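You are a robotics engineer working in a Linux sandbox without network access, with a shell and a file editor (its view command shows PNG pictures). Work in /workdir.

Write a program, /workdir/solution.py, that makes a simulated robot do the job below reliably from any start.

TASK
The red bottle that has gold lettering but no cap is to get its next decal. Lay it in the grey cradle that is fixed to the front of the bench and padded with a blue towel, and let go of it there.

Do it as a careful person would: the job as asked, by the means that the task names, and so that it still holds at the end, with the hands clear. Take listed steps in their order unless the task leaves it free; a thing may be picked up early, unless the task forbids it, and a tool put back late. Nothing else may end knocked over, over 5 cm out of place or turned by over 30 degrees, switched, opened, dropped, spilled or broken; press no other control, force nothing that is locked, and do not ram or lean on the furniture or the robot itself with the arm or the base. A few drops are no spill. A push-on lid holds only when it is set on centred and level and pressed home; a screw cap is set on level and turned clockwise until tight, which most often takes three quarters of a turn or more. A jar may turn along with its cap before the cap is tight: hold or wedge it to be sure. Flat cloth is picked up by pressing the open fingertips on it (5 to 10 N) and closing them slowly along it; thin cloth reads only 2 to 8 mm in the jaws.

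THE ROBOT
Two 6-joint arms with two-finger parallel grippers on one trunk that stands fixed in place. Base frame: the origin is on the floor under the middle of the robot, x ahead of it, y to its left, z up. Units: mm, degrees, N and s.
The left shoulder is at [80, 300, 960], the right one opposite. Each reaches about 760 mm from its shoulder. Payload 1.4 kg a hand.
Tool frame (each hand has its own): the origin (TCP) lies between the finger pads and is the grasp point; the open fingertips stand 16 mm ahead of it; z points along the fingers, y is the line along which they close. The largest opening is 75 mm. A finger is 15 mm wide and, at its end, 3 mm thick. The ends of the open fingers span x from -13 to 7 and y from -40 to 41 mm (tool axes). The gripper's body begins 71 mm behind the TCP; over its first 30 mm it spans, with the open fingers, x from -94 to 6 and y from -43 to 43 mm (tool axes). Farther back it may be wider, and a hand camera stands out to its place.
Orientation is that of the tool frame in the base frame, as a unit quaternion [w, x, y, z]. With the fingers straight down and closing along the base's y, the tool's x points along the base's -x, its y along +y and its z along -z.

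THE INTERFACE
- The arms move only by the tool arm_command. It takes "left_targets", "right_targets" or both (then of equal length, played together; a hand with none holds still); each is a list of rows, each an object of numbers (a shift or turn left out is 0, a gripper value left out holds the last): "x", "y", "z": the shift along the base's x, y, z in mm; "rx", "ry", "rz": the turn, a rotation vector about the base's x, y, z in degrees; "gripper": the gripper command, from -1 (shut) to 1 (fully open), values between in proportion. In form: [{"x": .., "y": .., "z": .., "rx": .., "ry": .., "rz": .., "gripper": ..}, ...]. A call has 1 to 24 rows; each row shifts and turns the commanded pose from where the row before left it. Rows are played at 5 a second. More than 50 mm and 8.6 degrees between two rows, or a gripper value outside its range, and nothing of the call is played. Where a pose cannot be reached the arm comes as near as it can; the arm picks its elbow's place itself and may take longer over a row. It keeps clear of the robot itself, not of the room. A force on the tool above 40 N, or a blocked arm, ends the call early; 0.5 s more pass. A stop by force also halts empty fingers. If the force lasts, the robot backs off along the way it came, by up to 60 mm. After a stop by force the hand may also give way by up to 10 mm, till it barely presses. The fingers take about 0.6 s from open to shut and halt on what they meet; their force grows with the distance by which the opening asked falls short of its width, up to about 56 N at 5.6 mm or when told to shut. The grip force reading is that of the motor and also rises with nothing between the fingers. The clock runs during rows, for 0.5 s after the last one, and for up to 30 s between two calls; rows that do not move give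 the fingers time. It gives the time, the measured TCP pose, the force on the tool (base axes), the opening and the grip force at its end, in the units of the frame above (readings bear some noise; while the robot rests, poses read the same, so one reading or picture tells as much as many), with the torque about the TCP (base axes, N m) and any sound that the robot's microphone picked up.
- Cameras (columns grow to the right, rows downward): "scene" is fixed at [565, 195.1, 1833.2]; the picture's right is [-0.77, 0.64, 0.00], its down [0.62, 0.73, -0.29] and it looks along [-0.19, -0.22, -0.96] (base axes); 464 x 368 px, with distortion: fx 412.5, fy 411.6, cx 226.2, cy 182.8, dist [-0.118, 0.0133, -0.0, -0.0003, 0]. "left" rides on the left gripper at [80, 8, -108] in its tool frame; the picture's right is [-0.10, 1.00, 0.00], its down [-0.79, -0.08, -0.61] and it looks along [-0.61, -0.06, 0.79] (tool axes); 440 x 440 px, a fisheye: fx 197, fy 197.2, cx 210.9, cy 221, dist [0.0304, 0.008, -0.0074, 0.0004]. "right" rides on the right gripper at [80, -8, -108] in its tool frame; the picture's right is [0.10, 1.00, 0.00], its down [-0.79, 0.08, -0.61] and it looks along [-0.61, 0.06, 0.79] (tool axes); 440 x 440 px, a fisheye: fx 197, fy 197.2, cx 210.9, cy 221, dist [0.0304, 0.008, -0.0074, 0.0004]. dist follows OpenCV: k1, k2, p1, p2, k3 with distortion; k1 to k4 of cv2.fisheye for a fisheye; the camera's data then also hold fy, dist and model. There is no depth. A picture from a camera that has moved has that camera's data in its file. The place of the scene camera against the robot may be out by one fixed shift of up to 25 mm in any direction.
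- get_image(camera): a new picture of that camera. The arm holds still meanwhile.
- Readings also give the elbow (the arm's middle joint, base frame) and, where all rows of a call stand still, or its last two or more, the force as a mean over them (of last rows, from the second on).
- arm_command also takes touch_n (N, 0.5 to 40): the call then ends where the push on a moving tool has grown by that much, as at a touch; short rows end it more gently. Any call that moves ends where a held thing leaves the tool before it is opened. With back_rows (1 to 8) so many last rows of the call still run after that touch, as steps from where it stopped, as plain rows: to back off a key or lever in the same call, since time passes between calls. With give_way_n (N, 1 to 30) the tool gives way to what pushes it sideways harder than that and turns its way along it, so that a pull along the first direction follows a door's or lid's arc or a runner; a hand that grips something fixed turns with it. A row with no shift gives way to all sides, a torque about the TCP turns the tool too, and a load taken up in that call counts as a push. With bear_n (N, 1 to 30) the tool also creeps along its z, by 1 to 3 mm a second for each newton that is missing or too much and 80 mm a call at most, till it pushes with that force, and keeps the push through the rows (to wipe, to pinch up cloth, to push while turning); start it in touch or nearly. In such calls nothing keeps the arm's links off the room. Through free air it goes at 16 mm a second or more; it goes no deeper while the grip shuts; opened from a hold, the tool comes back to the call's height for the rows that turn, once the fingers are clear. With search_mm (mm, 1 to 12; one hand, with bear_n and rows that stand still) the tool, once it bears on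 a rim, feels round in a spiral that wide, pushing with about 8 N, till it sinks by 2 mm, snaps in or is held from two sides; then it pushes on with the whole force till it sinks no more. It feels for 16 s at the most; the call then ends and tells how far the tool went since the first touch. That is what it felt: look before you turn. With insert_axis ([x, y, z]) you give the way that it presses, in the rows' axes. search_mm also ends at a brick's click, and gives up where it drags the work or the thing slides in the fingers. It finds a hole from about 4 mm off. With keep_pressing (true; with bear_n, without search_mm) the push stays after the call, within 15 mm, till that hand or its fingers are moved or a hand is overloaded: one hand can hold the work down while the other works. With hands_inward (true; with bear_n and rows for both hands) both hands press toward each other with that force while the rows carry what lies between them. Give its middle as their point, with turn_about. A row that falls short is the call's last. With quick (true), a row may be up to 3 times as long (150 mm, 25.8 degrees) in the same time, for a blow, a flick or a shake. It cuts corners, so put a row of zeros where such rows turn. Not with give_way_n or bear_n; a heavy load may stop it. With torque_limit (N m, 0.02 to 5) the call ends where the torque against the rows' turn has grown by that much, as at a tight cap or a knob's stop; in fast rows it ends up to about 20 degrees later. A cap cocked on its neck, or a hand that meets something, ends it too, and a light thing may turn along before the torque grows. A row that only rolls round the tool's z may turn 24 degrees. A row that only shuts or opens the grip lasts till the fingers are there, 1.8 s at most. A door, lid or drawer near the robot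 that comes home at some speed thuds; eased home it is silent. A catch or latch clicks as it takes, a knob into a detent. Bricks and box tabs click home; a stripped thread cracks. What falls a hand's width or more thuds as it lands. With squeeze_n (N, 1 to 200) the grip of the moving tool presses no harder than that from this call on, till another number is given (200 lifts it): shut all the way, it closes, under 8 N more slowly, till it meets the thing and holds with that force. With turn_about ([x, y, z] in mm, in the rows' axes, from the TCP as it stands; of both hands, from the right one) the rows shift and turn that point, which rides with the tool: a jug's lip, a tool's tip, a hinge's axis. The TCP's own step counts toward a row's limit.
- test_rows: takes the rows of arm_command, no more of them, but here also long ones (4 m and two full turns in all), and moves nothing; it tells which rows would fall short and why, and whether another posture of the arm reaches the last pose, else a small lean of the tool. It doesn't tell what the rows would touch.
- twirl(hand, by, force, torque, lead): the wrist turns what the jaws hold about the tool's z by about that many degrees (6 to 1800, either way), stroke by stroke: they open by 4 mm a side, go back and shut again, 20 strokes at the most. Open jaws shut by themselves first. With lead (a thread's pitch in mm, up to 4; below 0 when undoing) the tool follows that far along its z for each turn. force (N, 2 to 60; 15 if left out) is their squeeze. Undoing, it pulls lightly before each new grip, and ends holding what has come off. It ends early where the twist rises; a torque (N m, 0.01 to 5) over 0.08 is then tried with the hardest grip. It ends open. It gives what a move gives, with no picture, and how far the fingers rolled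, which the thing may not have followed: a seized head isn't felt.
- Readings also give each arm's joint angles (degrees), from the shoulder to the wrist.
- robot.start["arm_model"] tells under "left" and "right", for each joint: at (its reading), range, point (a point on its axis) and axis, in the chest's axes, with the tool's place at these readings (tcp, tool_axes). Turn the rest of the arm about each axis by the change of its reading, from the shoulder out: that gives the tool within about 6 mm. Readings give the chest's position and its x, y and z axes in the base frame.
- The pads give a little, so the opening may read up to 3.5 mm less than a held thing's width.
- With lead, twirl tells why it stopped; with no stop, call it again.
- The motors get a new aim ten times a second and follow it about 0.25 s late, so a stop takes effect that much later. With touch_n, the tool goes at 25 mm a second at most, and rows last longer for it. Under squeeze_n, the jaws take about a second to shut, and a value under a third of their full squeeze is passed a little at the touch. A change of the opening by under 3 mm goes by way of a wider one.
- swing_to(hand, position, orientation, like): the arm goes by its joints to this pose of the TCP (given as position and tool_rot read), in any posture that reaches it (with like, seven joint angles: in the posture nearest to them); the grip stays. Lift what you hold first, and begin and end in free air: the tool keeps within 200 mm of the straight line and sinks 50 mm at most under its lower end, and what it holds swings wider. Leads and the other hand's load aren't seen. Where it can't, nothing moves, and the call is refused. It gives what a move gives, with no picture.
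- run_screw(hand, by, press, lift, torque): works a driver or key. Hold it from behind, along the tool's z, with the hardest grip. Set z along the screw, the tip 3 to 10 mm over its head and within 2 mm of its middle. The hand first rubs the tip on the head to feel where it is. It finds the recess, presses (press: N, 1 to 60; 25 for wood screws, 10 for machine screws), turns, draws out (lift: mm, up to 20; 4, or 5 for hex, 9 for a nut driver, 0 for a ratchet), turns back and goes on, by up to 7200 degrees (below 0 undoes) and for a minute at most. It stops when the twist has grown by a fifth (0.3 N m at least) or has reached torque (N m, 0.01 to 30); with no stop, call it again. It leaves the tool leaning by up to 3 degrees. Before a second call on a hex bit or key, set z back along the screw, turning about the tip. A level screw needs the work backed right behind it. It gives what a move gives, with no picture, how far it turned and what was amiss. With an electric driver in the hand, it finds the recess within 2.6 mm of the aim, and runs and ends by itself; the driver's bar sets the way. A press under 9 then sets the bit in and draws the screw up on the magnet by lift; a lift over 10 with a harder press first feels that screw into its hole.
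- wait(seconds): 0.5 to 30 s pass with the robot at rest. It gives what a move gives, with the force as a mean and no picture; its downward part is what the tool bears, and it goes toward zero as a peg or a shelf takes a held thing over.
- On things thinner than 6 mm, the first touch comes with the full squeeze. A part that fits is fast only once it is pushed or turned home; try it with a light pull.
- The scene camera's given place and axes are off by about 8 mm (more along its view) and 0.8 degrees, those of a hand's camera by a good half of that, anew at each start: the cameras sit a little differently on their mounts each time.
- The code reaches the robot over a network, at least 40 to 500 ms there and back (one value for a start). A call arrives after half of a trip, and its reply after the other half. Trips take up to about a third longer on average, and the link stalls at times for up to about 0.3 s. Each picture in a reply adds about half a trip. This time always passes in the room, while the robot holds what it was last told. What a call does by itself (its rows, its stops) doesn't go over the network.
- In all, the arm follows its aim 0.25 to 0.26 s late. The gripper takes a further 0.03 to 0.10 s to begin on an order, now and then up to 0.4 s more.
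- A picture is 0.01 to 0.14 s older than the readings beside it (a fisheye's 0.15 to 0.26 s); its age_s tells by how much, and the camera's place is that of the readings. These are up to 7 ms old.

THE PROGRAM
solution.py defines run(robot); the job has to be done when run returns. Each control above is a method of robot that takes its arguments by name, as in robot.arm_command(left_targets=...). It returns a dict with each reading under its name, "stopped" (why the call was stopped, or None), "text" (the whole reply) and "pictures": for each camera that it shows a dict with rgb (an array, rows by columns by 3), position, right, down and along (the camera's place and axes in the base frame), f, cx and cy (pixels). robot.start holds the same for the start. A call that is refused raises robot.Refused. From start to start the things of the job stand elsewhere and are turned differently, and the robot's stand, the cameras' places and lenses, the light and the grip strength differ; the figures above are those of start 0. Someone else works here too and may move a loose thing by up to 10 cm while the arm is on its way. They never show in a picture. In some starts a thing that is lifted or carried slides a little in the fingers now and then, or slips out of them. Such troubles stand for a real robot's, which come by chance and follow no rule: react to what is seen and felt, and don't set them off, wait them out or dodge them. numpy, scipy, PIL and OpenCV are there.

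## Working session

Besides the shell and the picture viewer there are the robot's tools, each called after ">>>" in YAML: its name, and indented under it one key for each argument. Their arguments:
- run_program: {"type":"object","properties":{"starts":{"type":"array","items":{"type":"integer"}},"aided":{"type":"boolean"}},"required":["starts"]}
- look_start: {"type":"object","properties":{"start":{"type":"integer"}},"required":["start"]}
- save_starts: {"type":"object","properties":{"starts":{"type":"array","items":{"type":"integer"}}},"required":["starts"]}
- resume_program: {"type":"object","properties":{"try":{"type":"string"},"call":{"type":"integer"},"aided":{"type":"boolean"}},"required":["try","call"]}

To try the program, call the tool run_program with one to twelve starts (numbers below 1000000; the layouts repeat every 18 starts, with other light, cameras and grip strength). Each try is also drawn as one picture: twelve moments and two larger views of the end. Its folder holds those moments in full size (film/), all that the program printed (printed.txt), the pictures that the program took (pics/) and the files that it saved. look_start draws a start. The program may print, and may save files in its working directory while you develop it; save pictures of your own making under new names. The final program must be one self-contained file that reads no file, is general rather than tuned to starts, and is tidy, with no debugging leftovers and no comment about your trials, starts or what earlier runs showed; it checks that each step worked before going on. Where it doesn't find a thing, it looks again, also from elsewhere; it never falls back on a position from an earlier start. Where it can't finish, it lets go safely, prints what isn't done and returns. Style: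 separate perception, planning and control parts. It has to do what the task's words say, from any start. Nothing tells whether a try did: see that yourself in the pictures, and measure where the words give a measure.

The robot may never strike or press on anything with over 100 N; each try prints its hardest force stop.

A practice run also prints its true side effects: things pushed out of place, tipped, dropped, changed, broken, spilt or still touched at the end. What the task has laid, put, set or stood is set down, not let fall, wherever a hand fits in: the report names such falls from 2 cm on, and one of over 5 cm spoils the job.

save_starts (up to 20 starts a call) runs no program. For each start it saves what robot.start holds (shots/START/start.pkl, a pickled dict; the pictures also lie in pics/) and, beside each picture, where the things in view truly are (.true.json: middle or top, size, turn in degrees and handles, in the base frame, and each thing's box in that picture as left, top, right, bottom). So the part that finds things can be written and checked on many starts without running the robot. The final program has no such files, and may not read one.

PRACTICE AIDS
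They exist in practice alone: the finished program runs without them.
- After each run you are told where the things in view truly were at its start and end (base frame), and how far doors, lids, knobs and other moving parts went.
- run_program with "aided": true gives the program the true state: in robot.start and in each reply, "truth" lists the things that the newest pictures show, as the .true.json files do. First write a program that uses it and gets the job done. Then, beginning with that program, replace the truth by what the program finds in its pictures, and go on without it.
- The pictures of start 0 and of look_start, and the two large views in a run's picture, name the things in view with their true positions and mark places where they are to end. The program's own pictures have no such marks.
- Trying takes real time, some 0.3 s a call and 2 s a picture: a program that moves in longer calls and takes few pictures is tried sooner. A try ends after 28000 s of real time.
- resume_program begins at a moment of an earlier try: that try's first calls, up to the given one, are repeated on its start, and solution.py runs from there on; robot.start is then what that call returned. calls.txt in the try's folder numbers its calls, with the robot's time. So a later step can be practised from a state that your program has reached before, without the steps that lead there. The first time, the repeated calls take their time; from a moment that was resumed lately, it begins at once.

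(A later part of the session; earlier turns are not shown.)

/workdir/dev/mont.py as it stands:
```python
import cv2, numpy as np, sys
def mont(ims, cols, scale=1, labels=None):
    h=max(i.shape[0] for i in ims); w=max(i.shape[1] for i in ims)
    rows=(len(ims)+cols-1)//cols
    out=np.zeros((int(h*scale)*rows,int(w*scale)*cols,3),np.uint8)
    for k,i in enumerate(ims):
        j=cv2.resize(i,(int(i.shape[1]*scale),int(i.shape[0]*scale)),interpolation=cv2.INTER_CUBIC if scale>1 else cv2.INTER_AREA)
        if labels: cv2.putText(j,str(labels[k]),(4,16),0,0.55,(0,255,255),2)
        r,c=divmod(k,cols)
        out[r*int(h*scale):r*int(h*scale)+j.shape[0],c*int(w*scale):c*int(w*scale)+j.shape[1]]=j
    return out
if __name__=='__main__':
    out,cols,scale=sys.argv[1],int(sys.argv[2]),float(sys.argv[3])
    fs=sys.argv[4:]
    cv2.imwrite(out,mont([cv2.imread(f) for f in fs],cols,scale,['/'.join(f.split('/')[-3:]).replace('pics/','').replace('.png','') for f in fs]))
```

```bash
cd /workdir && cat src/c_things.py
```

```text
# ------------------------------------------------------------------------------------------
# Perception: the things of the job
# ------------------------------------------------------------------------------------------

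BENCH_HEIGHT = 880.0

# The bottle's frame: origin in the middle of its foot, z toward its mouth. The red coat ends
# at 186 mm; the clear mouth goes on to 204 mm.
BOTTLE = RedSolid([(0, 29.1), (4, 31.9), (25, 33.9), (50, 36.2), (75, 37.9), (100, 39.3),
                   (125, 40.6), (152.4, 41), (162.2, 39.3), (169.6, 34.5), (180, 13.3),
                   (186, 13.3)], spacing=4)
SHOULDER = 152.0 * UP
LYING_TILT = 86.5     # of its axis when it lies on the bench
LYING_HEIGHT = 38.0   # of its middle then

# The cradle's frame: origin on the bench under its middle, x from the towel to the notched
# plate, z up. The lines are the edges of base plate and notched plate, as seen from the left.
NOTCH_X = 87.5
CRADLE = Polylines([
    [(100, 26, 2.4), (100, 34.4, 1)],
    [(100, 34.4, 0), (-12, 34.4, 0)],
    [(-5, -34.4, 2.4), (84, -34.4, 2.4)],
    [(NOTCH_X, y, z) for y, z in [(-29.6, 4), (-39.2, 108.9), (-34.9, 116.5), (-27.5, 118.1),
                                  (0, 99.8), (27.5, 118.1), (34.9, 116.5)]],
    [(97.8, 34.9, 116.5), (97.8, 39.2, 108.9), (97.8, 29.6, 4)]], spacing=4)
TOWEL_MIDDLE = np.array([-70.0, 9.0, 40.0])
TOWEL_AREA = 100.0 * 135.0
BENCH_FRONT_X = -120.0

# The outlines of the open fingers in the tool frame, as the hand's camera sees them.
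FINGER = np.array([(-35, 37.9, -19.5), (-6.1, 37, 14.9), (5.8, 37.5, 15.4), (5.4, 39.5, 14.3),
                   (5.3, 44, -11.3), (6.2, 59.2, -50.2), (14.1, 55.1, -65.6)])
FINGERS = Polylines([FINGER[::-1], FINGER * [1, -1, 1]], spacing=3)
PALM_EDGE = np.array([(14.0, -55.0, -66.0), (14.0, 55.0, -66.0)])


def patches(mask, least_area=100):
    """The outlines of the mask's connected patches."""
    mask = cv2.morphologyEx(mask.astype(np.uint8), cv2.MORPH_CLOSE, np.ones((3, 3)))
    contours, _ = cv2.findContours(mask, cv2.RETR_EXTERNAL, cv2.CHAIN_APPROX_SIMPLE)
    return [contour[:, 0] for contour in contours if cv2.contourArea(contour) >= least_area]


def area_and_centre(polygon):
    moments = cv2.moments(np.float32(polygon))
    return moments["m00"], np.array([moments["m10"], moments["m01"]]) / (moments["m00"] + 1e-9)


def spot_cradle(view):
    """The cradle's rough pose, from the towel on it; it points away from the bench's front."""
    height, towels = BENCH_HEIGHT + TOWEL_MIDDLE[2], []
    for patch in patches(blue_mask(view)):
        area, centre = area_and_centre([view.at_height(pixel, height)[:2] for pixel in patch])
        if 0.6 < area / TOWEL_AREA < 2:
            towels.append((abs(area - TOWEL_AREA), Pose(np.r_[centre, height] - TOWEL_MIDDLE, np.eye(3))))
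    return min(towels, key=lambda towel: towel[0])[1] if towels else None


def stands(bottle):
    return angle_between(bottle.z, UP) < 40


def standing_under(point):
    return Pose(np.r_[point[:2], BENCH_HEIGHT], np.eye(3))


def lying_at(middle, yaw):
    axes = turn(yaw * UP) @ turn(LYING_TILT * LEFT)
    return Pose(middle - axes @ BOTTLE.middle, axes)


def spot_bottles(view, cradle):
    """Rough poses of the red bottles that stand or lie on the bench."""
    finder, bottles = ShapeFinder(view, BOTTLE), []
    spread, scales = ((25, 5), (0.8, 0.9, 1, 1.1)) if view.fisheye else ((10, 4), (1,))
    for patch in patches(red_mask(view), least_area=400):
        pixel = area_and_centre(patch)[1]
        middle = view.at_height(pixel, BENCH_HEIGHT + LYING_HEIGHT)
        if cradle.local(middle)[0] < BENCH_FRONT_X:
            continue
        guesses = [standing_under(view.at_height(pixel, BENCH_HEIGHT + BOTTLE.middle[2]))]
        guesses += [lying_at(middle, yaw) for yaw in range(0, 360, 10)]
        guesses = [guess.shifted((scale - 1) * (guess.point(BOTTLE.middle) - view.pose.origin))
                   for guess in guesses for scale in scales]
        bottle = finder.choose(guesses, spread, window=25).pose_if(0.55)
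        if bottle is not None:
            bottles.append(standing_under(bottle.point(SHOULDER)) if stands(bottle) else bottle)
    return bottles


def palm_mask(view, tool):
    """The part of a hand's picture that the gripper's body covers."""
    edge = view.project(tool.point(PALM_EDGE))
    corners = np.vstack([edge, edge[::-1] + [0, len(view.rgb)]])
    return cv2.fillConvexPoly(np.zeros(view.rgb.shape[:2], np.uint8), corners.astype(np.int32), 1)


def measure_camera_mount(view, tool):
    """The camera's true pose in the tool frame, from where it sees the open fingers."""
    fit = ShapeFinder(view, FINGERS).search(tool, (3, 0.3), window=12)
    return Fit(fit.pose.inverse() @ view.pose, fit.support)


def measure_cradle(view, guess):
    behind_bottle = cv2.dilate(red_mask(view).astype(np.uint8), np.ones((5, 5)))
    return ShapeFinder(view, CRADLE, behind_bottle).search(guess, (22, 4), window=55)


def measure_bottle(view, tool, guess, spread):
    return ShapeFinder(view, BOTTLE, palm_mask(view, tool)).search(guess, spread, window=8 + int(2.5 * spread[0]))


def measure_swivel(view, tool, held):
    """By how many degrees the held bottle has turned about the line between the jaws."""
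    bottle = tool @ held
    guesses = [bottle.turned(turn(angle * tool.axes[:, 1]), tool.origin) for angle in range(-180, 180, 6)]
    fit = ShapeFinder(view, BOTTLE, palm_mask(view, tool)).choose(guesses, (5, 3), window=15)
    return angle_between(fit.pose.z, bottle.z)


def facing_side(view, bottle, heights):
    """Pixels on the side of the bottle that faces the camera, at these heights."""
    around = np.radians(heading(bottle.local(view.pose.origin)) + np.arange(-60, 61, 4))
    outward = np.outer(np.cos(around), AHEAD) + np.outer(np.sin(around), LEFT)
    points = [height * UP + np.interp(height, *BOTTLE.profile.T) * outward for height in heights]
    pixels = view.project(bottle.point(np.vstack(points)))
    return pixels[view.shows(pixels)]


def gold_share(view, bottle):
    """How much of the bottle's body, as far as it shows, is yellower than its crimson coat."""
    tints = sample(yellowness(view), facing_side(view, bottle, range(10, 150, 2)))
    return np.mean(tints > np.median(tints) + 0.1) if len(tints) else 0.0


def cap_share(view, bottle):
    """How much of the bottle's mouth shows the colour of a cap instead of grey glass."""
    coloured = np.ptp(view.rgb, axis=2) > 0.4 * view.rgb.max(axis=2) + 10
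    pixels = facing_side(view, bottle, range(192, 203, 2))
    return sample(coloured, pixels).sum() / max(len(pixels), 1)


def is_wanted(view, bottle):
    return gold_share(view, bottle) > 0.025 and cap_share(view, bottle) < 0.6


def shows_red_at(view, point):
    pixels = view.project(point + np.mgrid[-30:31:10, -30:31:10, :1].reshape(3, -1).T)
    return sample(red_mask(view), pixels).mean() > 0.25
```

```bash
cd /workdir && cat src/d_planning.py src/e_arm.py src/f_job.py dev/trace.py dev/build.sh
```

```text
# ------------------------------------------------------------------------------------------
# Planning
# ------------------------------------------------------------------------------------------

NECK_GRIP_HEIGHT = 193.0   # of the TCP over the bottle's foot
NECK_GRIP_ANGLE = 107.0    # between the fingers and the bottle's axis
FOOT_GRIP_HEIGHT = 35.0
FOOT_GRIP_ANGLE = 76.0
OFFER_TILT = 17.0
# Level jaws would let the lying bottle swivel neck down, so the hand is rolled round it.
CARRYING_ROLL = 78.0
LAYING_ROLL = 55.0
# Where the bottle's axis runs when it rests in the cradle, in the cradle's frame.
SEAT_NECK = np.array([NOTCH_X, 0.0, 116.0])
SEAT_NECK_HEIGHT = 184.0   # the point of the axis that lies there
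SEAT_SLOPE = 17.5


class Chain:
    """An arm's kinematics."""

    def __init__(self, start, side):
        model = start["arm_model"][side]
        chest = Pose(np.array(start["chest position"]), np.array(start["chest axes"]).T)
        self.moving = [low < high for low, high in model["range"]]
        self.home, self.limits, points, axes = (
            np.array(model[key])[self.moving] for key in ("at", "range", "point", "axis"))
        self.points, self.axes = chest.point(points), unit(axes @ chest.axes.T)
        self.tool = chest @ Pose(np.array(model["tcp"]), turn(turn_vector(np.array(model["tool_axes"]).T)))

    def forward(self, angles):
        """The tool's pose, and its shift (mm) and turn per radian of each joint as columns."""
        frame, points, axes = Pose(np.zeros(3), np.eye(3)), [], []
        for point, axis, change in zip(self.points, self.axes, angles - self.home):
            points.append(frame.point(point))
            axes.append(frame.axes @ axis)
            frame = frame.turned(turn(axes[-1] * change), points[-1])
        tool = frame @ self.tool
        return tool, np.hstack([np.cross(axes, tool.origin - np.array(points)), axes]).T

    def inverse(self, pose, angles=None):
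        """Joint angles for a tool pose, or None where it is out of reach."""
        angles = self.home if angles is None else angles
        weights = np.repeat([1, 200], 3)
        for _ in range(60):
            tool, slopes = self.forward(angles)
            step = tool.step_to(pose)
            miss, slopes = weights * np.r_[step[:3], np.radians(step[3:])], weights[:, None] * slopes
            if np.linalg.norm(miss) < 0.05:
                return angles
            change = np.degrees(np.linalg.solve(slopes.T @ slopes + 25 * np.eye(6), slopes.T @ miss))
            angles = np.clip(angles + change / max(1, np.abs(change).max() / 15), *self.limits.T)
        return None

    def reaches(self, pose):
        """Whether the pose leaves each joint room for corrections, the elbow most of all."""
        angles, room = self.inverse(pose), np.array([5, 5, 25, 6, 6, 6])
        return angles is not None and bool(np.all((angles > self.limits[:, 0] + room)
                                                  & (angles < self.limits[:, 1] - 5)))

    def heading_to(self, point):
        return heading(point - self.points[0])

    def pose_before_shoulder(self, yaw, distance, height, pitch):
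        place = self.points[0] * [1, 1, 0] + turn(yaw * UP) @ [distance, 0, height]
        return Pose(place, hand_axes(yaw, pitch))


def hand_axes(yaw, pitch):
    """Jaws level, camera below, fingers pitched down by so many degrees."""
    return turn(yaw * UP) @ turn((pitch + 90) * LEFT)


def grip_pose(bottle, height, angle, side):
    """The tool on the bottle's axis, pointing along side as nearly as the angle allows."""
    closing = unit(np.cross(bottle.z, side))
    fingers = turn(closing * angle) @ bottle.z
    return Pose(bottle.point(height * UP), np.column_stack([np.cross(closing, fingers), closing, fingers]))


def neck_grip(bottle, yaw):
    return grip_pose(bottle, NECK_GRIP_HEIGHT, NECK_GRIP_ANGLE, turn(yaw * UP) @ AHEAD)


def foot_grip(bottle, yaw, height=FOOT_GRIP_HEIGHT):
    return grip_pose(bottle, height, FOOT_GRIP_ANGLE, turn(yaw * UP) @ AHEAD)


def backed(tool, distance):
    return tool.shifted(-distance * tool.z)


def bottle_lookout(bottle, yaw):
    """From here the hand sees all of a standing bottle, with the fingers above its top."""
    return Pose(bottle.origin + turn(yaw * UP) @ [-100, 0, 265], hand_axes(yaw, 30))


def cradle_lookouts(cradle):
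    """Poses from which the left camera sees cradle and bottle from the side, the best first."""
    places = [((-15, 120, 205), -62, 35), ((-45, 125, 195), -52, 31), ((-10, 150, 195), -70, 30),
              ((-70, 120, 185), -42, 27)]
    return [cradle @ Pose(np.array(place, float), hand_axes(yaw, pitch)) for place, yaw, pitch in places]


def plan_offer(cradle, giver, taker, droop):
    """The giving hand's pose and the taking hand's yaw, over the free bench beside the cradle."""
    for ahead in range(30, -120, -10):
        foot = cradle.point([ahead, 215, 155 + droop])
        yaw = taker.heading_to(foot) + 8
        bottle = Pose(foot, turn(yaw * UP) @ turn(OFFER_TILT * LEFT))
        offer = neck_grip(bottle, yaw - 78)
        if giver.reaches(offer.shifted(10 * UP)) and taker.reaches(foot_grip(bottle, yaw)):
            return offer, yaw
    return None


def seat(cradle, foot_lift=0.0, neck_lift=0.0):
    """The bottle's pose in the cradle, or so far above it."""
    slope = SEAT_SLOPE + np.degrees((neck_lift - foot_lift) / SEAT_NECK_HEIGHT)
    axes = turn((90 - slope) * LEFT)
    return cradle @ Pose(SEAT_NECK + neck_lift * UP - SEAT_NECK_HEIGHT * axes[:, 2], axes)


def laying_grip(bottle):
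    side = turn(CARRYING_ROLL * bottle.z) @ -UP
    return grip_pose(bottle, FOOT_GRIP_HEIGHT, FOOT_GRIP_ANGLE, side)


def misses(cradle, bottle, goal):
    """How far the bottle's foot and neck are from the goal's, in the cradle's axes."""
    ends = [0 * UP, SEAT_NECK_HEIGHT * UP]
    return (bottle.point(ends) - goal.point(ends)) @ cradle.axes


def corrected_tool(tool, cradle, bottle, goal):
    """The holding tool's pose that takes the bottle to the goal; the camera's tilt drops out."""
    level = turn_onto(cradle.z, UP)
    shift = level @ (goal.point(FOOT_GRIP_HEIGHT * UP) - bottle.point(FOOT_GRIP_HEIGHT * UP))
    return tool.turned(turn_onto(level @ bottle.z, level @ goal.z), tool.origin).shifted(shift)


# ------------------------------------------------------------------------------------------
# Control: the arms
# ------------------------------------------------------------------------------------------

BOTTLE_WEIGHT = 4.7
BOTTLE_CENTRE_OF_MASS = 90.0 * UP
JOINT_STIFFNESS = np.array([80.0, 80.0, 80.0, 12.0, 9.0, 9.0])   # N m per radian
JOINT_LAG = np.array([0.25, 0.6, 0.7, 0.4, 0.35, 0.3])           # degrees that friction costs
BRISK, STEADY, GENTLE = (42.0, 7.5), (26.0, 5.0), (10.0, 2.5)    # most mm and degrees in a row
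MOST_ROWS = 24


class Trouble(Exception):
    """A step did not work."""


class Arm:
    """Moves one soft arm, aiming beyond the goal by what load and friction will take away."""

    def __init__(self, robot, side, readings):
        self.robot, self.side, self.readings = robot, side, readings
        self.chain = Chain(robot.start, side)
        self.command = self.pose
        self.trim = np.zeros(6)   # joint offsets learnt while settling
        self.held = None          # the bottle's pose in the tool frame
        self.load = 0.0           # the share of its weight that this arm bears
        self.mount = None         # the camera's measured pose in the tool frame

    @property
    def pose(self):
        w, x, y, z = self.readings[self.side + "_tool_rot"]
        return Pose(np.array(self.readings[self.side + "_position"], float),
                    Rotation.from_quat([x, y, z, w]).as_matrix())

    @property
    def opening(self):
        return self.readings[self.side + "_gripper_width"]

    def look(self):
        view = View(self.robot.get_image(camera=self.side)["pictures"][self.side])
        if self.mount is None and self.opening > 74:
            self.mount = measure_camera_mount(view, self.pose)
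        if self.mount is not None:
            view.pose = self.pose @ self.mount
        return view

    def grip(self, value):
        self._play([{"gripper": value}] * 3)

    def move(self, goal, pace=BRISK):
        """A straight move that eases in and out."""
        step = self.command.step_to(self._aim(goal))
        size = max(np.linalg.norm(step[:3]) / pace[0], np.linalg.norm(step[3:]) / pace[1])
        calls = int(size // (MOST_ROWS - 4)) + 1
        count = int(np.ceil(size / calls)) + 3
        shares = np.minimum(np.minimum(np.arange(count), np.arange(count)[::-1]) + 1, 4.0)
        rows = [dict(zip(("x", "y", "z", "rx", "ry", "rz"), map(float, step * share / calls)))
                for share in shares / shares.sum()]
        for _ in range(calls):
            self._play(rows)
            self.command = self.command.plus(step / calls)

    def settle(self, goal, pace=GENTLE, within=2.0):
        """Move, then correct by the readings."""
        self.move(goal, pace)
        for _ in range(4):
            step = self.pose.step_to(goal)
            wanted, reached = self._angles(goal), self._angles(self.pose)
            if wanted is None or reached is None or np.linalg.norm(step * np.repeat([1, 2], 3)) < within:
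                return
            self.trim = np.clip(self.trim + 0.6 * (wanted - reached), -2 * JOINT_LAG - 0.5, 2 * JOINT_LAG + 0.5)
            self.move(goal, GENTLE)

    def _angles(self, pose):
        return self.chain.inverse(pose, np.array(self.readings[self.side + "_joint angles"])[self.chain.moving])

    def _aim(self, goal):
        back = goal.step_to(self.pose)
        last_stretch = back / max(1, np.linalg.norm(back * np.repeat([1, 3], 3)) / 20)
        angles, before = self._angles(goal), self._angles(goal.plus(last_stretch))
        if angles is None or before is None:
            return goal
        offset = self.trim + JOINT_LAG * np.tanh((angles - before) / 0.2)
        if self.load:
            slopes = self.chain.forward(angles)[1]
            force = self.load * BOTTLE_WEIGHT * UP
            lever = goal.axes @ self.held.point(BOTTLE_CENTRE_OF_MASS)
            torques = np.r_[force, np.cross(lever, force)] @ slopes / 1000
            offset = offset + np.degrees(torques / JOINT_STIFFNESS)
        return self.chain.forward(angles + offset)[0]

    def _play(self, rows):
        try:
            reply = self.robot.arm_command(**{self.side + "_targets": rows})
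        except self.robot.Refused as refusal:
            raise Trouble(f"the {self.side} arm refused a move: {refusal}") from refusal
        self.readings.update(reply)
        if reply["stopped"]:
            self.trim = np.zeros(6)
            self.command = self._aim(self.pose)
            raise Trouble(f"the {self.side} arm was stopped: {reply['stopped']}")


# ------------------------------------------------------------------------------------------
# Control: the job
# ------------------------------------------------------------------------------------------

OPEN, SHUT = 1.0, -1.0
NECK_OPENINGS = (21.0, 33.0)
FOOT_OPENINGS = (62.0, 74.3)


def require(found, complaint):
    if found is None or found is False:
        raise Trouble(complaint)
    return found


class Job:
    def __init__(self, robot):
        self.robot = robot
        readings = dict(robot.start)
        self.left, self.right = Arm(robot, "left", readings), Arm(robot, "right", readings)
        self.cradle = None
        self.droop = 0.0

    def scene(self):
        return View(self.robot.get_image(camera="scene")["pictures"]["scene"])

    def see_bottle(self, arm, guess, spread, window):
        return require(measure_bottle(arm.look(), arm.pose, guess, spread, window),
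                       f"the {arm.side} camera does not see the bottle where it should be")

    def check_hold(self, arm, openings):
        require(openings[0] < arm.opening < openings[1],
                f"the {arm.side} hand does not hold the bottle (opening {arm.opening} mm)")

    def raise_hands(self):
        for arm in (self.left, self.right):
            yaw = arm.chain.heading_to(arm.pose.origin)
            arm.move(arm.chain.pose_before_shoulder(yaw, 235, BENCH_HEIGHT + 170, 72))
            arm.move(arm.chain.pose_before_shoulder(0, 250, BENCH_HEIGHT + 275, 30))
            arm.look()

    def pick(self, bottle):
        arm = self.left
        yaw = arm.chain.heading_to(bottle.origin)
        arm.move(bottle_lookout(bottle, yaw))
        view = arm.look()
        bottle = require(measure_bottle(view, arm.pose, bottle, (25, 3), 70), "no bottle")
        print("gold", gold_share(view, bottle))
        yaw = arm.chain.heading_to(bottle.origin)
        arm.move(backed(neck_grip(bottle, yaw), 40).shifted(10 * UP), STEADY)
        bottle = self.see_bottle(arm, bottle, (8, 2), 30)
        for _ in range(3):
            arm.settle(neck_grip(bottle, yaw))
            bottle = self.see_bottle(arm, bottle, (5, 1.5), 20)
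            if np.linalg.norm(neck_grip(bottle, yaw).origin - arm.pose.origin) < 2.5:
                break
        self.droop = np.clip(bottle.origin[2] - BENCH_HEIGHT, 0, 35)
        arm.grip(SHUT)
        self.check_hold(arm, NECK_OPENINGS)
        arm.held, arm.load = arm.pose.inverse() @ bottle, 1.0
        arm.move(arm.pose.shifted(70 * UP), GENTLE)
        self.check_hold(arm, NECK_OPENINGS)

    def hand_over(self):
        giver, taker = self.left, self.right
        offer, yaw = require(plan_offer(self.cradle, giver.chain, taker.chain, self.droop),
                             "the hands cannot meet")
        giver.move(offer, STEADY)
        self.check_hold(giver, NECK_OPENINGS)
        bottle = self.see_bottle(giver, giver.pose @ giver.held, (4, 2), 20)
        taker.move(backed(foot_grip(bottle, yaw, 25), 95))
        bottle = self.see_bottle(taker, bottle, (20, 4), 60)
        for height, distance in ((5, 42), (2, 0), (FOOT_GRIP_HEIGHT, 0)):
            for _ in range(2):
                self.check_hold(giver, NECK_OPENINGS)
                taker.settle(backed(foot_grip(bottle, yaw, height), distance))
                bottle = self.see_bottle(taker, bottle, (5, 1.5), 20)
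                if np.linalg.norm(backed(foot_grip(bottle, yaw, height), distance).origin - taker.pose.origin) < 3.5:
                    break
        taker.grip(SHUT)
        self.check_hold(taker, FOOT_OPENINGS)
        taker.held = taker.pose.inverse() @ bottle
        taken, given = taker.pose, giver.pose
        taker.load, giver.load = 0.5, 0.0
        taker.move(taken, GENTLE)
        given = given.shifted(-12 * UP)
        giver.move(given, GENTLE)
        taker.load = 1.0
        giver.grip(OPEN)
        giver.held = None
        giver.move(backed(given, 90), STEADY)
        self.check_hold(taker, FOOT_OPENINGS)

    def watch_cradle(self):
        for lookout in filter(self.left.chain.reaches, cradle_lookouts(self.cradle)):
            self.left.move(lookout)
            cradle = measure_cradle(self.left.look(), self.cradle)
            if cradle is not None:
                return cradle
        raise Trouble("the left camera does not find the cradle")

    def lay(self):
        arm = self.right
        bottle = seat(self.cradle, 75, 72)
        arm.move(laying_grip(bottle), STEADY)
        self.check_hold(arm, FOOT_OPENINGS)
        cradle = self.watch_cradle()
        bottle = self.see_bottle(self.left, seat(cradle, 65, 60), (22, 7), 50)
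        for lifts, within, unroll in (((48, 30), 10, 0), ((35, 8), 5, 0), ((14, 4), 6, CARRYING_ROLL - LAYING_ROLL)):
            goal = seat(cradle, *lifts)
            for _ in range(4):
                tool = corrected_tool(arm.pose, cradle, bottle, goal)
                arm.settle(tool.turned(turn(-unroll * (tool @ arm.held).z), tool.origin))
                unroll = 0
                self.check_hold(arm, FOOT_OPENINGS)
                bottle = self.see_bottle(self.left, goal, (8, 4), 25)
                print("miss", lifts, misses(cradle, bottle, goal).round(1).tolist())
                if np.abs(misses(cradle, bottle, goal)).max() < within:
                    break
        arm.load, arm.trim = 0.0, np.zeros(6)
        arm.move(corrected_tool(arm.pose, cradle, bottle, seat(cradle)), (4, 1))
        bottle = self.see_bottle(self.left, seat(cradle), (8, 4), 25)
        print("down", misses(cradle, bottle, seat(cradle)).round(1).tolist())
        arm.move(arm.pose, GENTLE)
        arm.grip(OPEN)
        arm.held = None
        bottle = self.see_bottle(self.left, seat(cradle), (8, 4), 25)
        print("open", misses(cradle, bottle, seat(cradle)).round(1).tolist())
        arm.move(backed(arm.pose, 60), GENTLE)
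        bottle = self.see_bottle(self.left, seat(cradle), (8, 4), 25)
        print("free", misses(cradle, bottle, seat(cradle)).round(1).tolist())


def run(robot):
    job = Job(robot)
    try:
        job.raise_hands()
        scene = job.scene()
        job.cradle = require(spot_cradle(scene), "no cradle")
        bottles = [b for b in spot_standing_bottles(scene) if job.cradle.local(b.origin)[0] > -120 and job.left.chain.reaches(neck_grip(b, job.left.chain.heading_to(b.origin)))]
        print([b.origin.round() for b in bottles])
        job.pick(bottles[0])
        job.hand_over()
        job.lay()
    except Trouble as trouble:
        print("TROUBLE", trouble)
        job.scene()


# ---- dev tracing
import pickle as _pk
np.set_printoptions(suppress=True, linewidth=200)
_LOG=[]; _FITS=[]; _last={}
import builtins as _b
def print(*a):
    _LOG.append(' '.join(map(str,a)))
    if not _LOG[-1].startswith(('[','miss','down','open','free','gold')): _b.print(*a)
_search=ShapeFinder.search
def _s(self,guess,spread,window,starts=None):
    f=_search(self,guess,spread,window,starts)
    name={id(BOTTLE):'BOTTLE',id(CRADLE):'CRADLE',id(FINGERS):'FINGERS'}[id(self.shape)]
    extra=''
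    if name=='BOTTLE' and _last['cam']!='scene':
        h=_last['arm'].pose.inverse()@f.pose; hh=-h.origin@h.z
        extra=f"c {f.pose.point(102*UP).round(1)} tilt {angle_between(f.pose.z,UP):.1f} | h {hh:.1f} off {h.point(hh*UP).round(1)} alpha {np.degrees(np.arctan2(-h.z[0],h.z[2])):.1f} side {np.degrees(h.z[1]):.1f}"
        if 'cr' in _last and _last['cam']=='left': q=_last['cr'].inverse()@f.pose; extra=f"in cradle {q.point(102*UP).round(1)} tilt {angle_between(q.z,UP):.1f} hd {heading(q.z):.1f}"
    if name=='CRADLE': _last['cr']=f.pose
    _LOG.append(f"   fit#{len(_FITS)} {name} {f.support:.2f} d {guess.step_to(f.pose).round(1)} {extra}")
    _FITS.append(dict(name=name,pic=_last['pic'],cam=_last['cam'],view=(self.view.pose.origin,self.view.pose.axes),guess=(guess.origin,guess.axes),fit=(f.pose.origin,f.pose.axes),support=f.support,spread=spread,window=window,hidden=None if self.hidden is None else np.packbits(self.hidden>0),truth=_last.get('t')))
    return f
ShapeFinder.search=_s
_look=Arm.look
def _l(self): _last['arm']=self; return _look(self)
Arm.look=_l
_move=Arm.move
def _m(self,goal,*a,**k):
    if self.side=='left': _last.pop('cr',None)
    try: _move(self,goal,*a,**k)
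    finally: _LOG.append(f"[{_last['n']}] {self.readings['clock']} {self.side[0]} to {goal.origin.round()} err {goal.step_to(self.pose).round(1)} F {self.readings[self.side+'_wrist_force']} w {self.opening} {self.readings[self.side+'_gripper_force']} load {self.load}"+('' if self._angles(goal) is not None else ' UNREACH'))
Arm.move=_m
class _R:
    def __init__(s,r): s.r=r; s.start=r.start; s.Refused=r.Refused; _last['n']=0
    def __getattr__(s,n):
        def f(**k):
            r=getattr(s.r,n)(**k); _last['n']+=1
            if n=='get_image':
                _last['pic']=r['pictures'][k['camera']]; _last['cam']=k['camera']; T={t['name']:t for t in r.get('truth',[])}
                if 'bottle cradle' in T: _last['C']=np.array(T['bottle cradle']['top'])-[0,0,32]
                t=_last['t']=T.get('decorated bottle')
                _LOG.append(f"[{_last['n']}]  pic {k['camera']}"+(f" TRUE {t['centre']} rel {t['centre']-_last.get('C',0*UP)} tilt {t['tilt']} yaw {t['yaw']}" if t else ''))
            else:
                odd=[l for l in r['text'].split('\n') if not l.startswith(('left','right','chest','clock'))]
                if odd or r['stopped']: _LOG.append(f"   !! {r['stopped']} {odd}")
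                rows=k.get('left_targets') or k.get('right_targets')
                if rows and 'gripper' in rows[0]: _LOG.append(f"[{_last['n']}] grip {list(k)[0]} {rows[-1]['gripper']} -> {r['left_gripper_width']} {r['right_gripper_width']}")
            return r
        return f
_run=run
def run(robot):
    try: _run(_R(robot))
    finally:
        open('trace.txt','w').write('\n'.join(_LOG)+'\n'); _pk.dump(_FITS,open('fits.pkl','wb'))
cd /workdir; cat src/[a-z]_*.py > solution.py; [ "$1" = final ] || cat dev/trace.py $1 >> solution.py; python3 -c "import ast;ast.parse(open('solution.py').read())"
```

```bash
cd /workdir && ls runs/011_start102 runs/011_start102/* | head -80; cat runs/011_start102/trace.txt | cut -c1-220; cat dev/summ.py; cat dev/reach.py; cat dev/e10.py; cat dev/showfits.py
```

```text
runs/011_start102/calls.txt
runs/011_start102/film.png
runs/011_start102/fits.pkl
runs/011_start102/printed.txt
runs/011_start102/solution.py
runs/011_start102/trace.txt

runs/011_start102:
calls.txt
film
film.png
fits.pkl
pics
printed.txt
solution.py
trace.txt

runs/011_start102/film:
00_0s.png
01_5s.png
02_12s.png
03_17s.png
04_32s.png
05_39s.png
06_50s.png
07_57s.png
08_72s.png
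09_81s.png
10_93s.png
11_94s.png

runs/011_start102/pics:
000_left.json
000_left.png
000_right.json
000_right.png
000_scene.json
000_scene.png
004_left.json
004_left.png
008_right.json
008_right.png
009_scene.json
009_scene.png
011_left.json
011_left.png
014_left.json
014_left.png
020_left.json
020_left.png
025_left.json
025_left.png
028_right.json
028_right.png
030_right.json
030_right.png
033_right.json
033_right.png
035_right.json
035_right.png
038_right.json
038_right.png
048_left.json
048_left.png
049_left.json
049_left.png
053_left.json
053_left.png
055_left.json
055_left.png
058_left.json
058_left.png
060_left.json
060_left.png
064_left.json
064_left.png
067_left.json
067_left.png
[1] 2.3 l to [ 283.  373. 1050.] err [-2.1  1.4  1.5  0.1 -0.2 -0.1] F [-1.5, -2.4, -3.8] w 75.1 0.1 load 0.0
[2] 5.1 l to [ 310.  300. 1155.] err [-2.   1.1 -0.4  0.3 -0.   0.2] F [-0.6, 2.5, 1.8] w 75.1 0.2 load 0.0
[3]  pic left
   fit#0 FINGERS 0.92 d [ 0.9 -3.   2.6 -0.1  0.  -0.1] 
[4] 8.2 r to [ 295. -302. 1050.] err [-0.4 -0.8  2.2  0.  -0.5  0.3] F [-0.6, 0.8, -2.5] w 75.1 0.0 load 0.0
[5] 10.9 r to [ 310. -300. 1155.] err [-1.8 -0.6 -1.1  0.1 -0.1 -0.1] F [0.7, 0.3, 4.0] w 75.1 0.2 load 0.0
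[6]  pic right
   fit#1 FINGERS 0.91 d [ 0.2  2.2 -5.6 -0.3 -0.1 -0.2] 
[7]  pic scene
[array([464., 261., 880.])]
[8] 13.8 l to [ 365.  271. 1145.] err [ 1.3 -1.2 -1.7  0.3  0.3 -0.4] F [-1.2, 2.1, -3.6] w 75.1 0.1 load 0.0
[9]  pic left
   fit#2 BOTTLE 0.91 d [-7.8 14.3 -2.7  3.4  3.1 -0.1] c [462.  269.2 978.9] tilt 4.6 | h 260.6 off [-47.6   1.5  93.8] alpha 116.9 side -2.8
gold 0.006687214
[10] 16.9 l to [ 429.  265. 1094.] err [ 0.2 -1.2 -4.9  0.   0.7  0.2] F [0.6, 1.1, 3.5] w 75.1 0.2 load 0.0
[11]  pic left
   fit#3 BOTTLE 0.92 d [ 1.1  2.4  1.9 -0.1 -1.1 -0.1] c [461.2 271.8 980.9] tilt 3.9 | h 208.8 off [-11.3   3.4  33.3] alpha 108.8 side -0.0
[12] 20.0 l to [ 464.  266. 1072.] err [-0.7  0.1 -4.   0.1  0.8  0.1] F [-0.3, -0.6, 1.6] w 75.1 0.0 load 0.0
[13] 21.8 l to [ 464.  266. 1072.] err [-0.5 -0.5  3.3 -0.  -0.5 -0.4] F [1.5, -0.3, -1.1] w 75.1 0.0 load 0.0
[14] 23.6 l to [ 464.  266. 1072.] err [ 1.7 -0.6 -2.5  0.3  0.3  0.1] F [1.1, 1.2, 1.1] w 75.1 0.0 load 0.0
[15] 25.2 l to [ 464.  266. 1072.] err [-0.8  0.7  1.1  0.1  0.  -0. ] F [1.2, -0.3, -1.3] w 75.1 0.0 load 0.0
[16]  pic left
   fit#4 BOTTLE 0.86 d [ 0.6  2.4  0.8  0.  -0.4 -0. ] c [461.  274.1 981.7] tilt 3.7 | h 193.4 off [ 0.1  1.6 -0.2] alpha 107.5 side 0.0
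[17] grip left_targets -1.0 -> 26.4 75.1
[18] 31.7 l to [ 463.  268. 1143.] err [-1.6  0.8 -0.1  0.   0.6  0. ] F [1.3, -1.1, -2.9] w 26.4 59.1 load 1.0
[19] 34.6 l to [ 547.  198. 1220.] err [-2.4 -0.4  3.2 -0.3 -0.2 -0. ] F [-6.4, -1.0, -10.8] w 25.3 58.8 load 1.0
[20]  pic left
   fit#5 BOTTLE 0.88 d [ 0.7 -2.7 -2.7 -1.2 -2.2  0.8] c [ 526.4  175.9 1132. ] tilt 16.6 | h 196.8 off [ 2.3 -0.3 -6.4] alpha 109.8 side -0.2
[21] 38.9 r to [ 459.   81. 1062.] err [-0.4  1.7  1.4  0.1 -0.5  0.3] F [-4.4, -3.1, -0.7] w 75.1 0.2 load 0.0
[22]  pic right
   fit#6 BOTTLE 0.90 d [ -4.6 -14.3   3.   -3.    3.1  -0.5] c [ 527.3  166.4 1132.7] tilt 20.6 | h -0.7 off [24.8 -6.6 73.2] alpha 71.4 side -1.1
[23] 41.9 r to [ 485.  104. 1047.] err [-0.2  0.5  1.   0.2 -0.4 -0. ] F [-6.8, -5.9, -0.3] w 75.1 0.0 load 0.0
[24]  pic right
   fit#7 BOTTLE 0.88 d [-0.1 -0.6  0.1 -0.5  0.   0.1] c [ 527.2  166.7 1132.4] tilt 21.1 | h -4.2 off [10.3 -0.6 39. ] alpha 75.1 side 0.1
[25] 45.0 r to [ 509.  136. 1039.] err [-0.9  0.4  0.9  0.3 -0.4  0.1] F [-3.7, -4.5, -1.4] w 75.1 0.1 load 0.0
[26]  pic right
   fit#8 BOTTLE 0.74 d [ 0.7  4.   0.1  0.6  0.3 -0.2] c [ 528.4  169.6 1132.8] tilt 20.7 | h 1.4 off [0.9 0.9 3.7] alpha 75.9 side -0.8
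[27] 47.3 r to [ 510.  139. 1039.] err [ 0.6  0.7  1.6  0.1 -0.3 -0. ] F [-6.1, -5.1, -0.2] w 75.1 0.0 load 0.0
[28]  pic right
   fit#9 BOTTLE 0.72 d [ 0.7  0.8  0.1  0.1 -0.4  0.1] c [ 528.4  170.4 1133.1] tilt 20.5 | h 3.4 off [0.2 0.1 0.6] alpha 76.0 side 0.1
[29] 50.1 r to [ 516.  150. 1070.] err [-0.6  0.4  0.6  0.3 -0.3  0.1] F [-6.9, -6.7, -2.0] w 75.1 0.0 load 0.0
[30]  pic right
   fit#10 BOTTLE 0.62 d [-1.5 -0.4  1.9 -0.5 -0.4  0.2] c [ 526.2  170.9 1134.8] tilt 20.7 | h 34.2 off [-0.3  0.6 -1.4] alpha 75.4 side 0.5
[31] grip right_targets -1.0 -> 24.8 70.7
[32] 54.6 r to [ 516.  151. 1071.] err [ 0.6 -0.3  1.7  0.   0.   0. ] F [0.4, -0.1, -2.4] w 70.7 58.8 load 0.5
[33] 57.1 l to [ 545.  198. 1212.] err [ 0.8  1.5  1.6 -0.3 -0.3  0.4] F [7.9, -1.2, 6.4] w 24.4 58.8 load 0.0
[34] grip left_targets 1.0 -> 75.1 70.7
[35] 61.1 l to [ 472.  242. 1241.] err [-0.7 -2.   0.7 -0.2 -0.   0.3] F [3.2, -1.0, 2.2] w 75.1 0.0 load 0.0
[36] 65.5 r to [ 428.  -62. 1026.] err [-0.6  0.1 -8.5 -0.3  1.3 -0.1] F [5.6, 1.4, -0.3] w 70.5 57.7 load 1.0
[37] 68.2 l to [ 468.   58. 1085.] err [-2.4  0.7  5.2 -0.2 -0.2  0.1] F [-1.2, 1.6, 0.7] w 75.1 0.0 load 0.0
[38]  pic left
   fit#11 CRADLE 0.81 d [-2.6  4.  -0.9  1.1 -1.7 -2.6] 
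[39]  pic left
   fit#12 BOTTLE 0.50 d [ 1.6 -6.9  2.8 -0.4 -1.9  1.1] in cradle [  9.7  -4.6 159.5] tilt 72.2 hd 1.3
[40] 71.9 r to [423. -56. 993.] err [-1.6  1.1 -1.7 -0.1  0.1  0.3] F [0.0, -0.7, -0.1] w 70.5 57.7 load 1.0
[41] 73.7 r to [423. -56. 993.] err [ 1.  -0.5  1.   0.2 -0.1 -0.1] F [-0.7, 0.3, 0.7] w 70.5 57.5 load 1.0
[42]  pic left
   fit#13 BOTTLE 0.48 d [ 2.7 -4.3  0.4 -0.2 -0.5  1. ] in cradle [  9.9  -2.3 130.4] tilt 77.6 hd 1.1
miss (48, 30) [[2.9, -4.2, 0.4], [2.5, -0.8, 2.0]]
[43] 76.5 r to [420. -53. 979.] err [-0.7 -0.5 -1.  -0.2  0.1 -0. ] F [0.0, -0.7, -0.2] w 70.5 57.7 load 1.0
[44]  pic left
   fit#14 BOTTLE 0.54 d [-0.   3.9 -0.1  0.3 -0.2 -2. ] in cradle [  6.2   0.3 111.2] tilt 80.7 hd -2.1
miss (35, 8) [[-0.2, 3.9, -0.2], [-0.5, -2.6, 0.5]]
[45] 80.6 r to [423. -56. 960.] err [-0.3  0.7  1.3  0.4  0.1  0.3] F [0.0, -0.8, -1.1] w 70.5 58.1 load 1.0
[46]  pic left
   fit#15 BOTTLE 0.54 d [ 2.1 -2.   0.8 -0.3 -0.   1.1] in cradle [ 10.3   0.2 100.4] tilt 75.6 hd 1.2
miss (14, 4) [[2.2, -1.9, 0.8], [2.2, 1.9, 0.9]]
[47] 85.5 r to [422. -54. 949.] err [-0.5 -0.   0.3  0.   0.1 -0.3] F [2.3, -1.6, 2.0] w 70.5 57.9 load 0.0
[48]  pic left
   fit#16 BOTTLE 0.50 d [ 0.3 -1.2  1.3 -0.3 -1.2  0.9] in cradle [ 9.   0.6 94.7] tilt 71.3 hd 1.0
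down [[0.4, -1.2, 1.3], [-0.8, 2.0, 5.0]]
[49] 87.8 r to [422. -54. 949.] err [ 0.2 -0.2  0.  -0.  -0.1 -0.1] F [-1.6, -1.3, 0.2] w 70.5 57.9 load 0.0
[50] grip right_targets 1.0 -> 75.1 74.8
[51]  pic left
   fit#17 BOTTLE 0.47 d [ 0.6 -0.   0.8 -0.2 -1.5  0.6] in cradle [ 9.   1.2 94.6] tilt 71.0 hd 0.7
open [[0.6, 0.0, 0.8], [-0.9, 2.2, 5.3]]
[52] 92.9 r to [ 398. -101.  979.] err [-1.2  0.3 -2.8 -0.2  0.2 -0.1] F [2.5, 1.5, 0.5] w 74.9 0.0 load 0.0
[53]  pic left
   fit#18 BOTTLE 0.54 d [ 0.6  0.1 -0.4 -0.1 -1.2  0.3] in cradle [ 9.2  0.7 93. ] tilt 71.3 hd 0.3
free [[0.6, 0.1, -0.5], [-0.6, 1.1, 3.3]]
import sys,glob,re
for pre in sys.argv[1:]:
  for d in sorted(glob.glob(f'/workdir/runs/{pre}*')):
    L=open(d+'/trace.txt').read().split('\n')
    print('==',d.split('/')[-1])
    print('  sup',' '.join(m[0][0]+m[1][1:] for l in L for m in re.findall(r'fit#\d+ (\w+) ([\d.]+)',l)))
    print('  h/alpha',' '.join(f"{float(m[0]):.0f}/{float(m[1]):.0f}" for l in L for m in re.findall(r'\| h ([-\d.]+) .*alpha ([-\d.]+)',l)))
    w=[]
    for l in L:
        m=re.search(r' ([lr]) to .* w ([\d.]+) ([\d.]+)',l)
        if m and float(m[2])<74:
            t=f"{m[1]}{float(m[2]):.0f}"
            if not w or not w[-1].startswith(t): w.append(t+f"({float(m[3]):.0f}N)")
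    print('  w',' '.join(w))
    T=[m for l in L for m in re.findall(r'rel \[(.*?)\] tilt (\d+)',l)]
    if T:
        o=[]
        for a,b in T:
            v=[float(x) for x in a.split()]+[float(b)]
            if not o or max(abs(x-y) for x,y in zip(v,o[-1]))>2: o.append(v)
        print('  true',' '.join('(%.0f,%.0f,%.0f|%.0f)'%tuple(v) for v in o))
    for l in L:
        if '!!' in l or 'UNREACH' in l or (l and not l.startswith(('[',' ','miss','down','open','free'))): print('  ',l[:260])
import sys; sys.path[:0]=['/workdir/dev']
from showfits import *
import json
np.set_printoptions(suppress=True,linewidth=200,precision=1)
def layout(s):
    st=pickle.load(open(f'/workdir/shots/{s}/start.pkl','rb'))
    T={}
    for f in glob.glob(f'/workdir/shots/{s}/pics/*.true.json'):
        d=json.load(open(f)); d=d if isinstance(d,list) else d.get('things',d)
        for t in d: T[t['name']]=t
    return st,T
if __name__=='__main__':
    st,T=layout(0)
    L,R=Chain(st,'left'),Chain(st,'right'); print(R.limits.T)
    cr=Pose(np.array(T['bottle cradle']['top'])-[0,0,32],np.eye(3))
    offer,yaw=plan_offer(cr,L,R,20)
    b=offer@neck_grip(Pose(np.zeros(3),np.eye(3)),0).inverse()
    a=foot_grip(b,yaw); held=a.inverse()@b
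    import showfits
    for roll in (52,70,80,90):
        showfits.LAYING_ROLL=roll
        e=laying_grip(seat(cr,70,90)); s=a.step_to(e)
        print(roll,[round(float(np.cross((a.plus(s*t)@held).z,-UP)@a.plus(s*t).axes[:,1]),2) for t in np.linspace(0,1,9)])
    seen=set()
    for s in range(18):
        st,T=layout(s); top=tuple(T['bottle cradle']['top'])
        print(s,top,T['decorated bottle']['centre'])
        if top in seen: continue
        seen.add(top); cr=Pose(np.array(top)-[0,0,32],np.eye(3))
        for roll in (50,70,80,90):
            showfits.LAYING_ROLL=roll
            print('    ',roll,R.inverse(laying_grip(seat(cr,70,90))),R.inverse(laying_grip(seat(cr,25,0))))
from reach import *
import time
from PIL import Image
def loadpic(png):
    d=json.load(open(png[:-4]+'.json')); d['rgb']=np.array(Image.open(png).convert('RGB')); return d
if __name__=='__main__':
  import showfits
  _c=ShapeFinder.choose; S=[]
  def c(self,*a,**k): f=_c(self,*a,**k); S.append(round(f.support,2)); return f
  ShapeFinder.choose=c
  for d in sorted(glob.glob('../runs/009_*')+glob.glob('../runs/01[01]_*')):
    s=int(d.split('start')[1]); T=layout(s%18)[1]
    v=View(loadpic(sorted(glob.glob(d+'/pics/*scene.png'))[-1 if s not in (7,17) else -2])); S.clear(); t=time.time()
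    cr=spot_cradle(v); B=spot_bottles(v,cr); tb=np.array(T['decorated bottle']['centre'])
    F=pickle.load(open(d+'/fits.pkl','rb')); f=F[2]; h=View(f['pic']); h.pose=Pose(*f['view']); H=spot_bottles(h,cr); b=Pose(*f['fit'])
    print(s,(cr.origin-T['bottle cradle']['top'])[:2].round(),[((b.origin-tb)[:2].round(),int(stands(b))) for b in B+H].__repr__().replace('array',''),S,f"g {gold_share(h,b):.3f} c {cap_share(h,b):.2f} {time.time()-t:.1f}s")
import sys; sys.path[:0]=['/workdir/dev']
import pickle,glob
from mont import mont
exec(''.join(open(f).read() for f in sorted(glob.glob('/workdir/src/[a-z]_*.py'))))
def drawfit(f,k=1.3,pose=None):
    v=View(f['pic']); v.pose=Pose(*f['view']); sh=globals()[f['name']]
    im=cv2.resize(v.rgb[:320,:,::-1].astype(np.uint8),None,fx=k,fy=k,interpolation=cv2.INTER_CUBIC)
    for p in ShapeFinder(v,sh).outline(pose or Pose(*f['fit']))[1]: cv2.circle(im,tuple(np.rint((p+.5)*k-.5).astype(int)),1,(0,255,0),-1)
    return im
if __name__=='__main__':
    ims=[];lab=[]
    for a in sys.argv[1:]:
        r,ks=a.split(':'); F=pickle.load(open(f'/workdir/runs/{r}/fits.pkl','rb'))
        for k in map(int,ks.split(',')): ims.append(drawfit(F[k],1.1)); lab.append(f"{r} {k} {F[k]['support']:.2f}")
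    cv2.imwrite('/workdir/dev/m1.png',mont(ims,min(3,len(ims)),1,lab))
```

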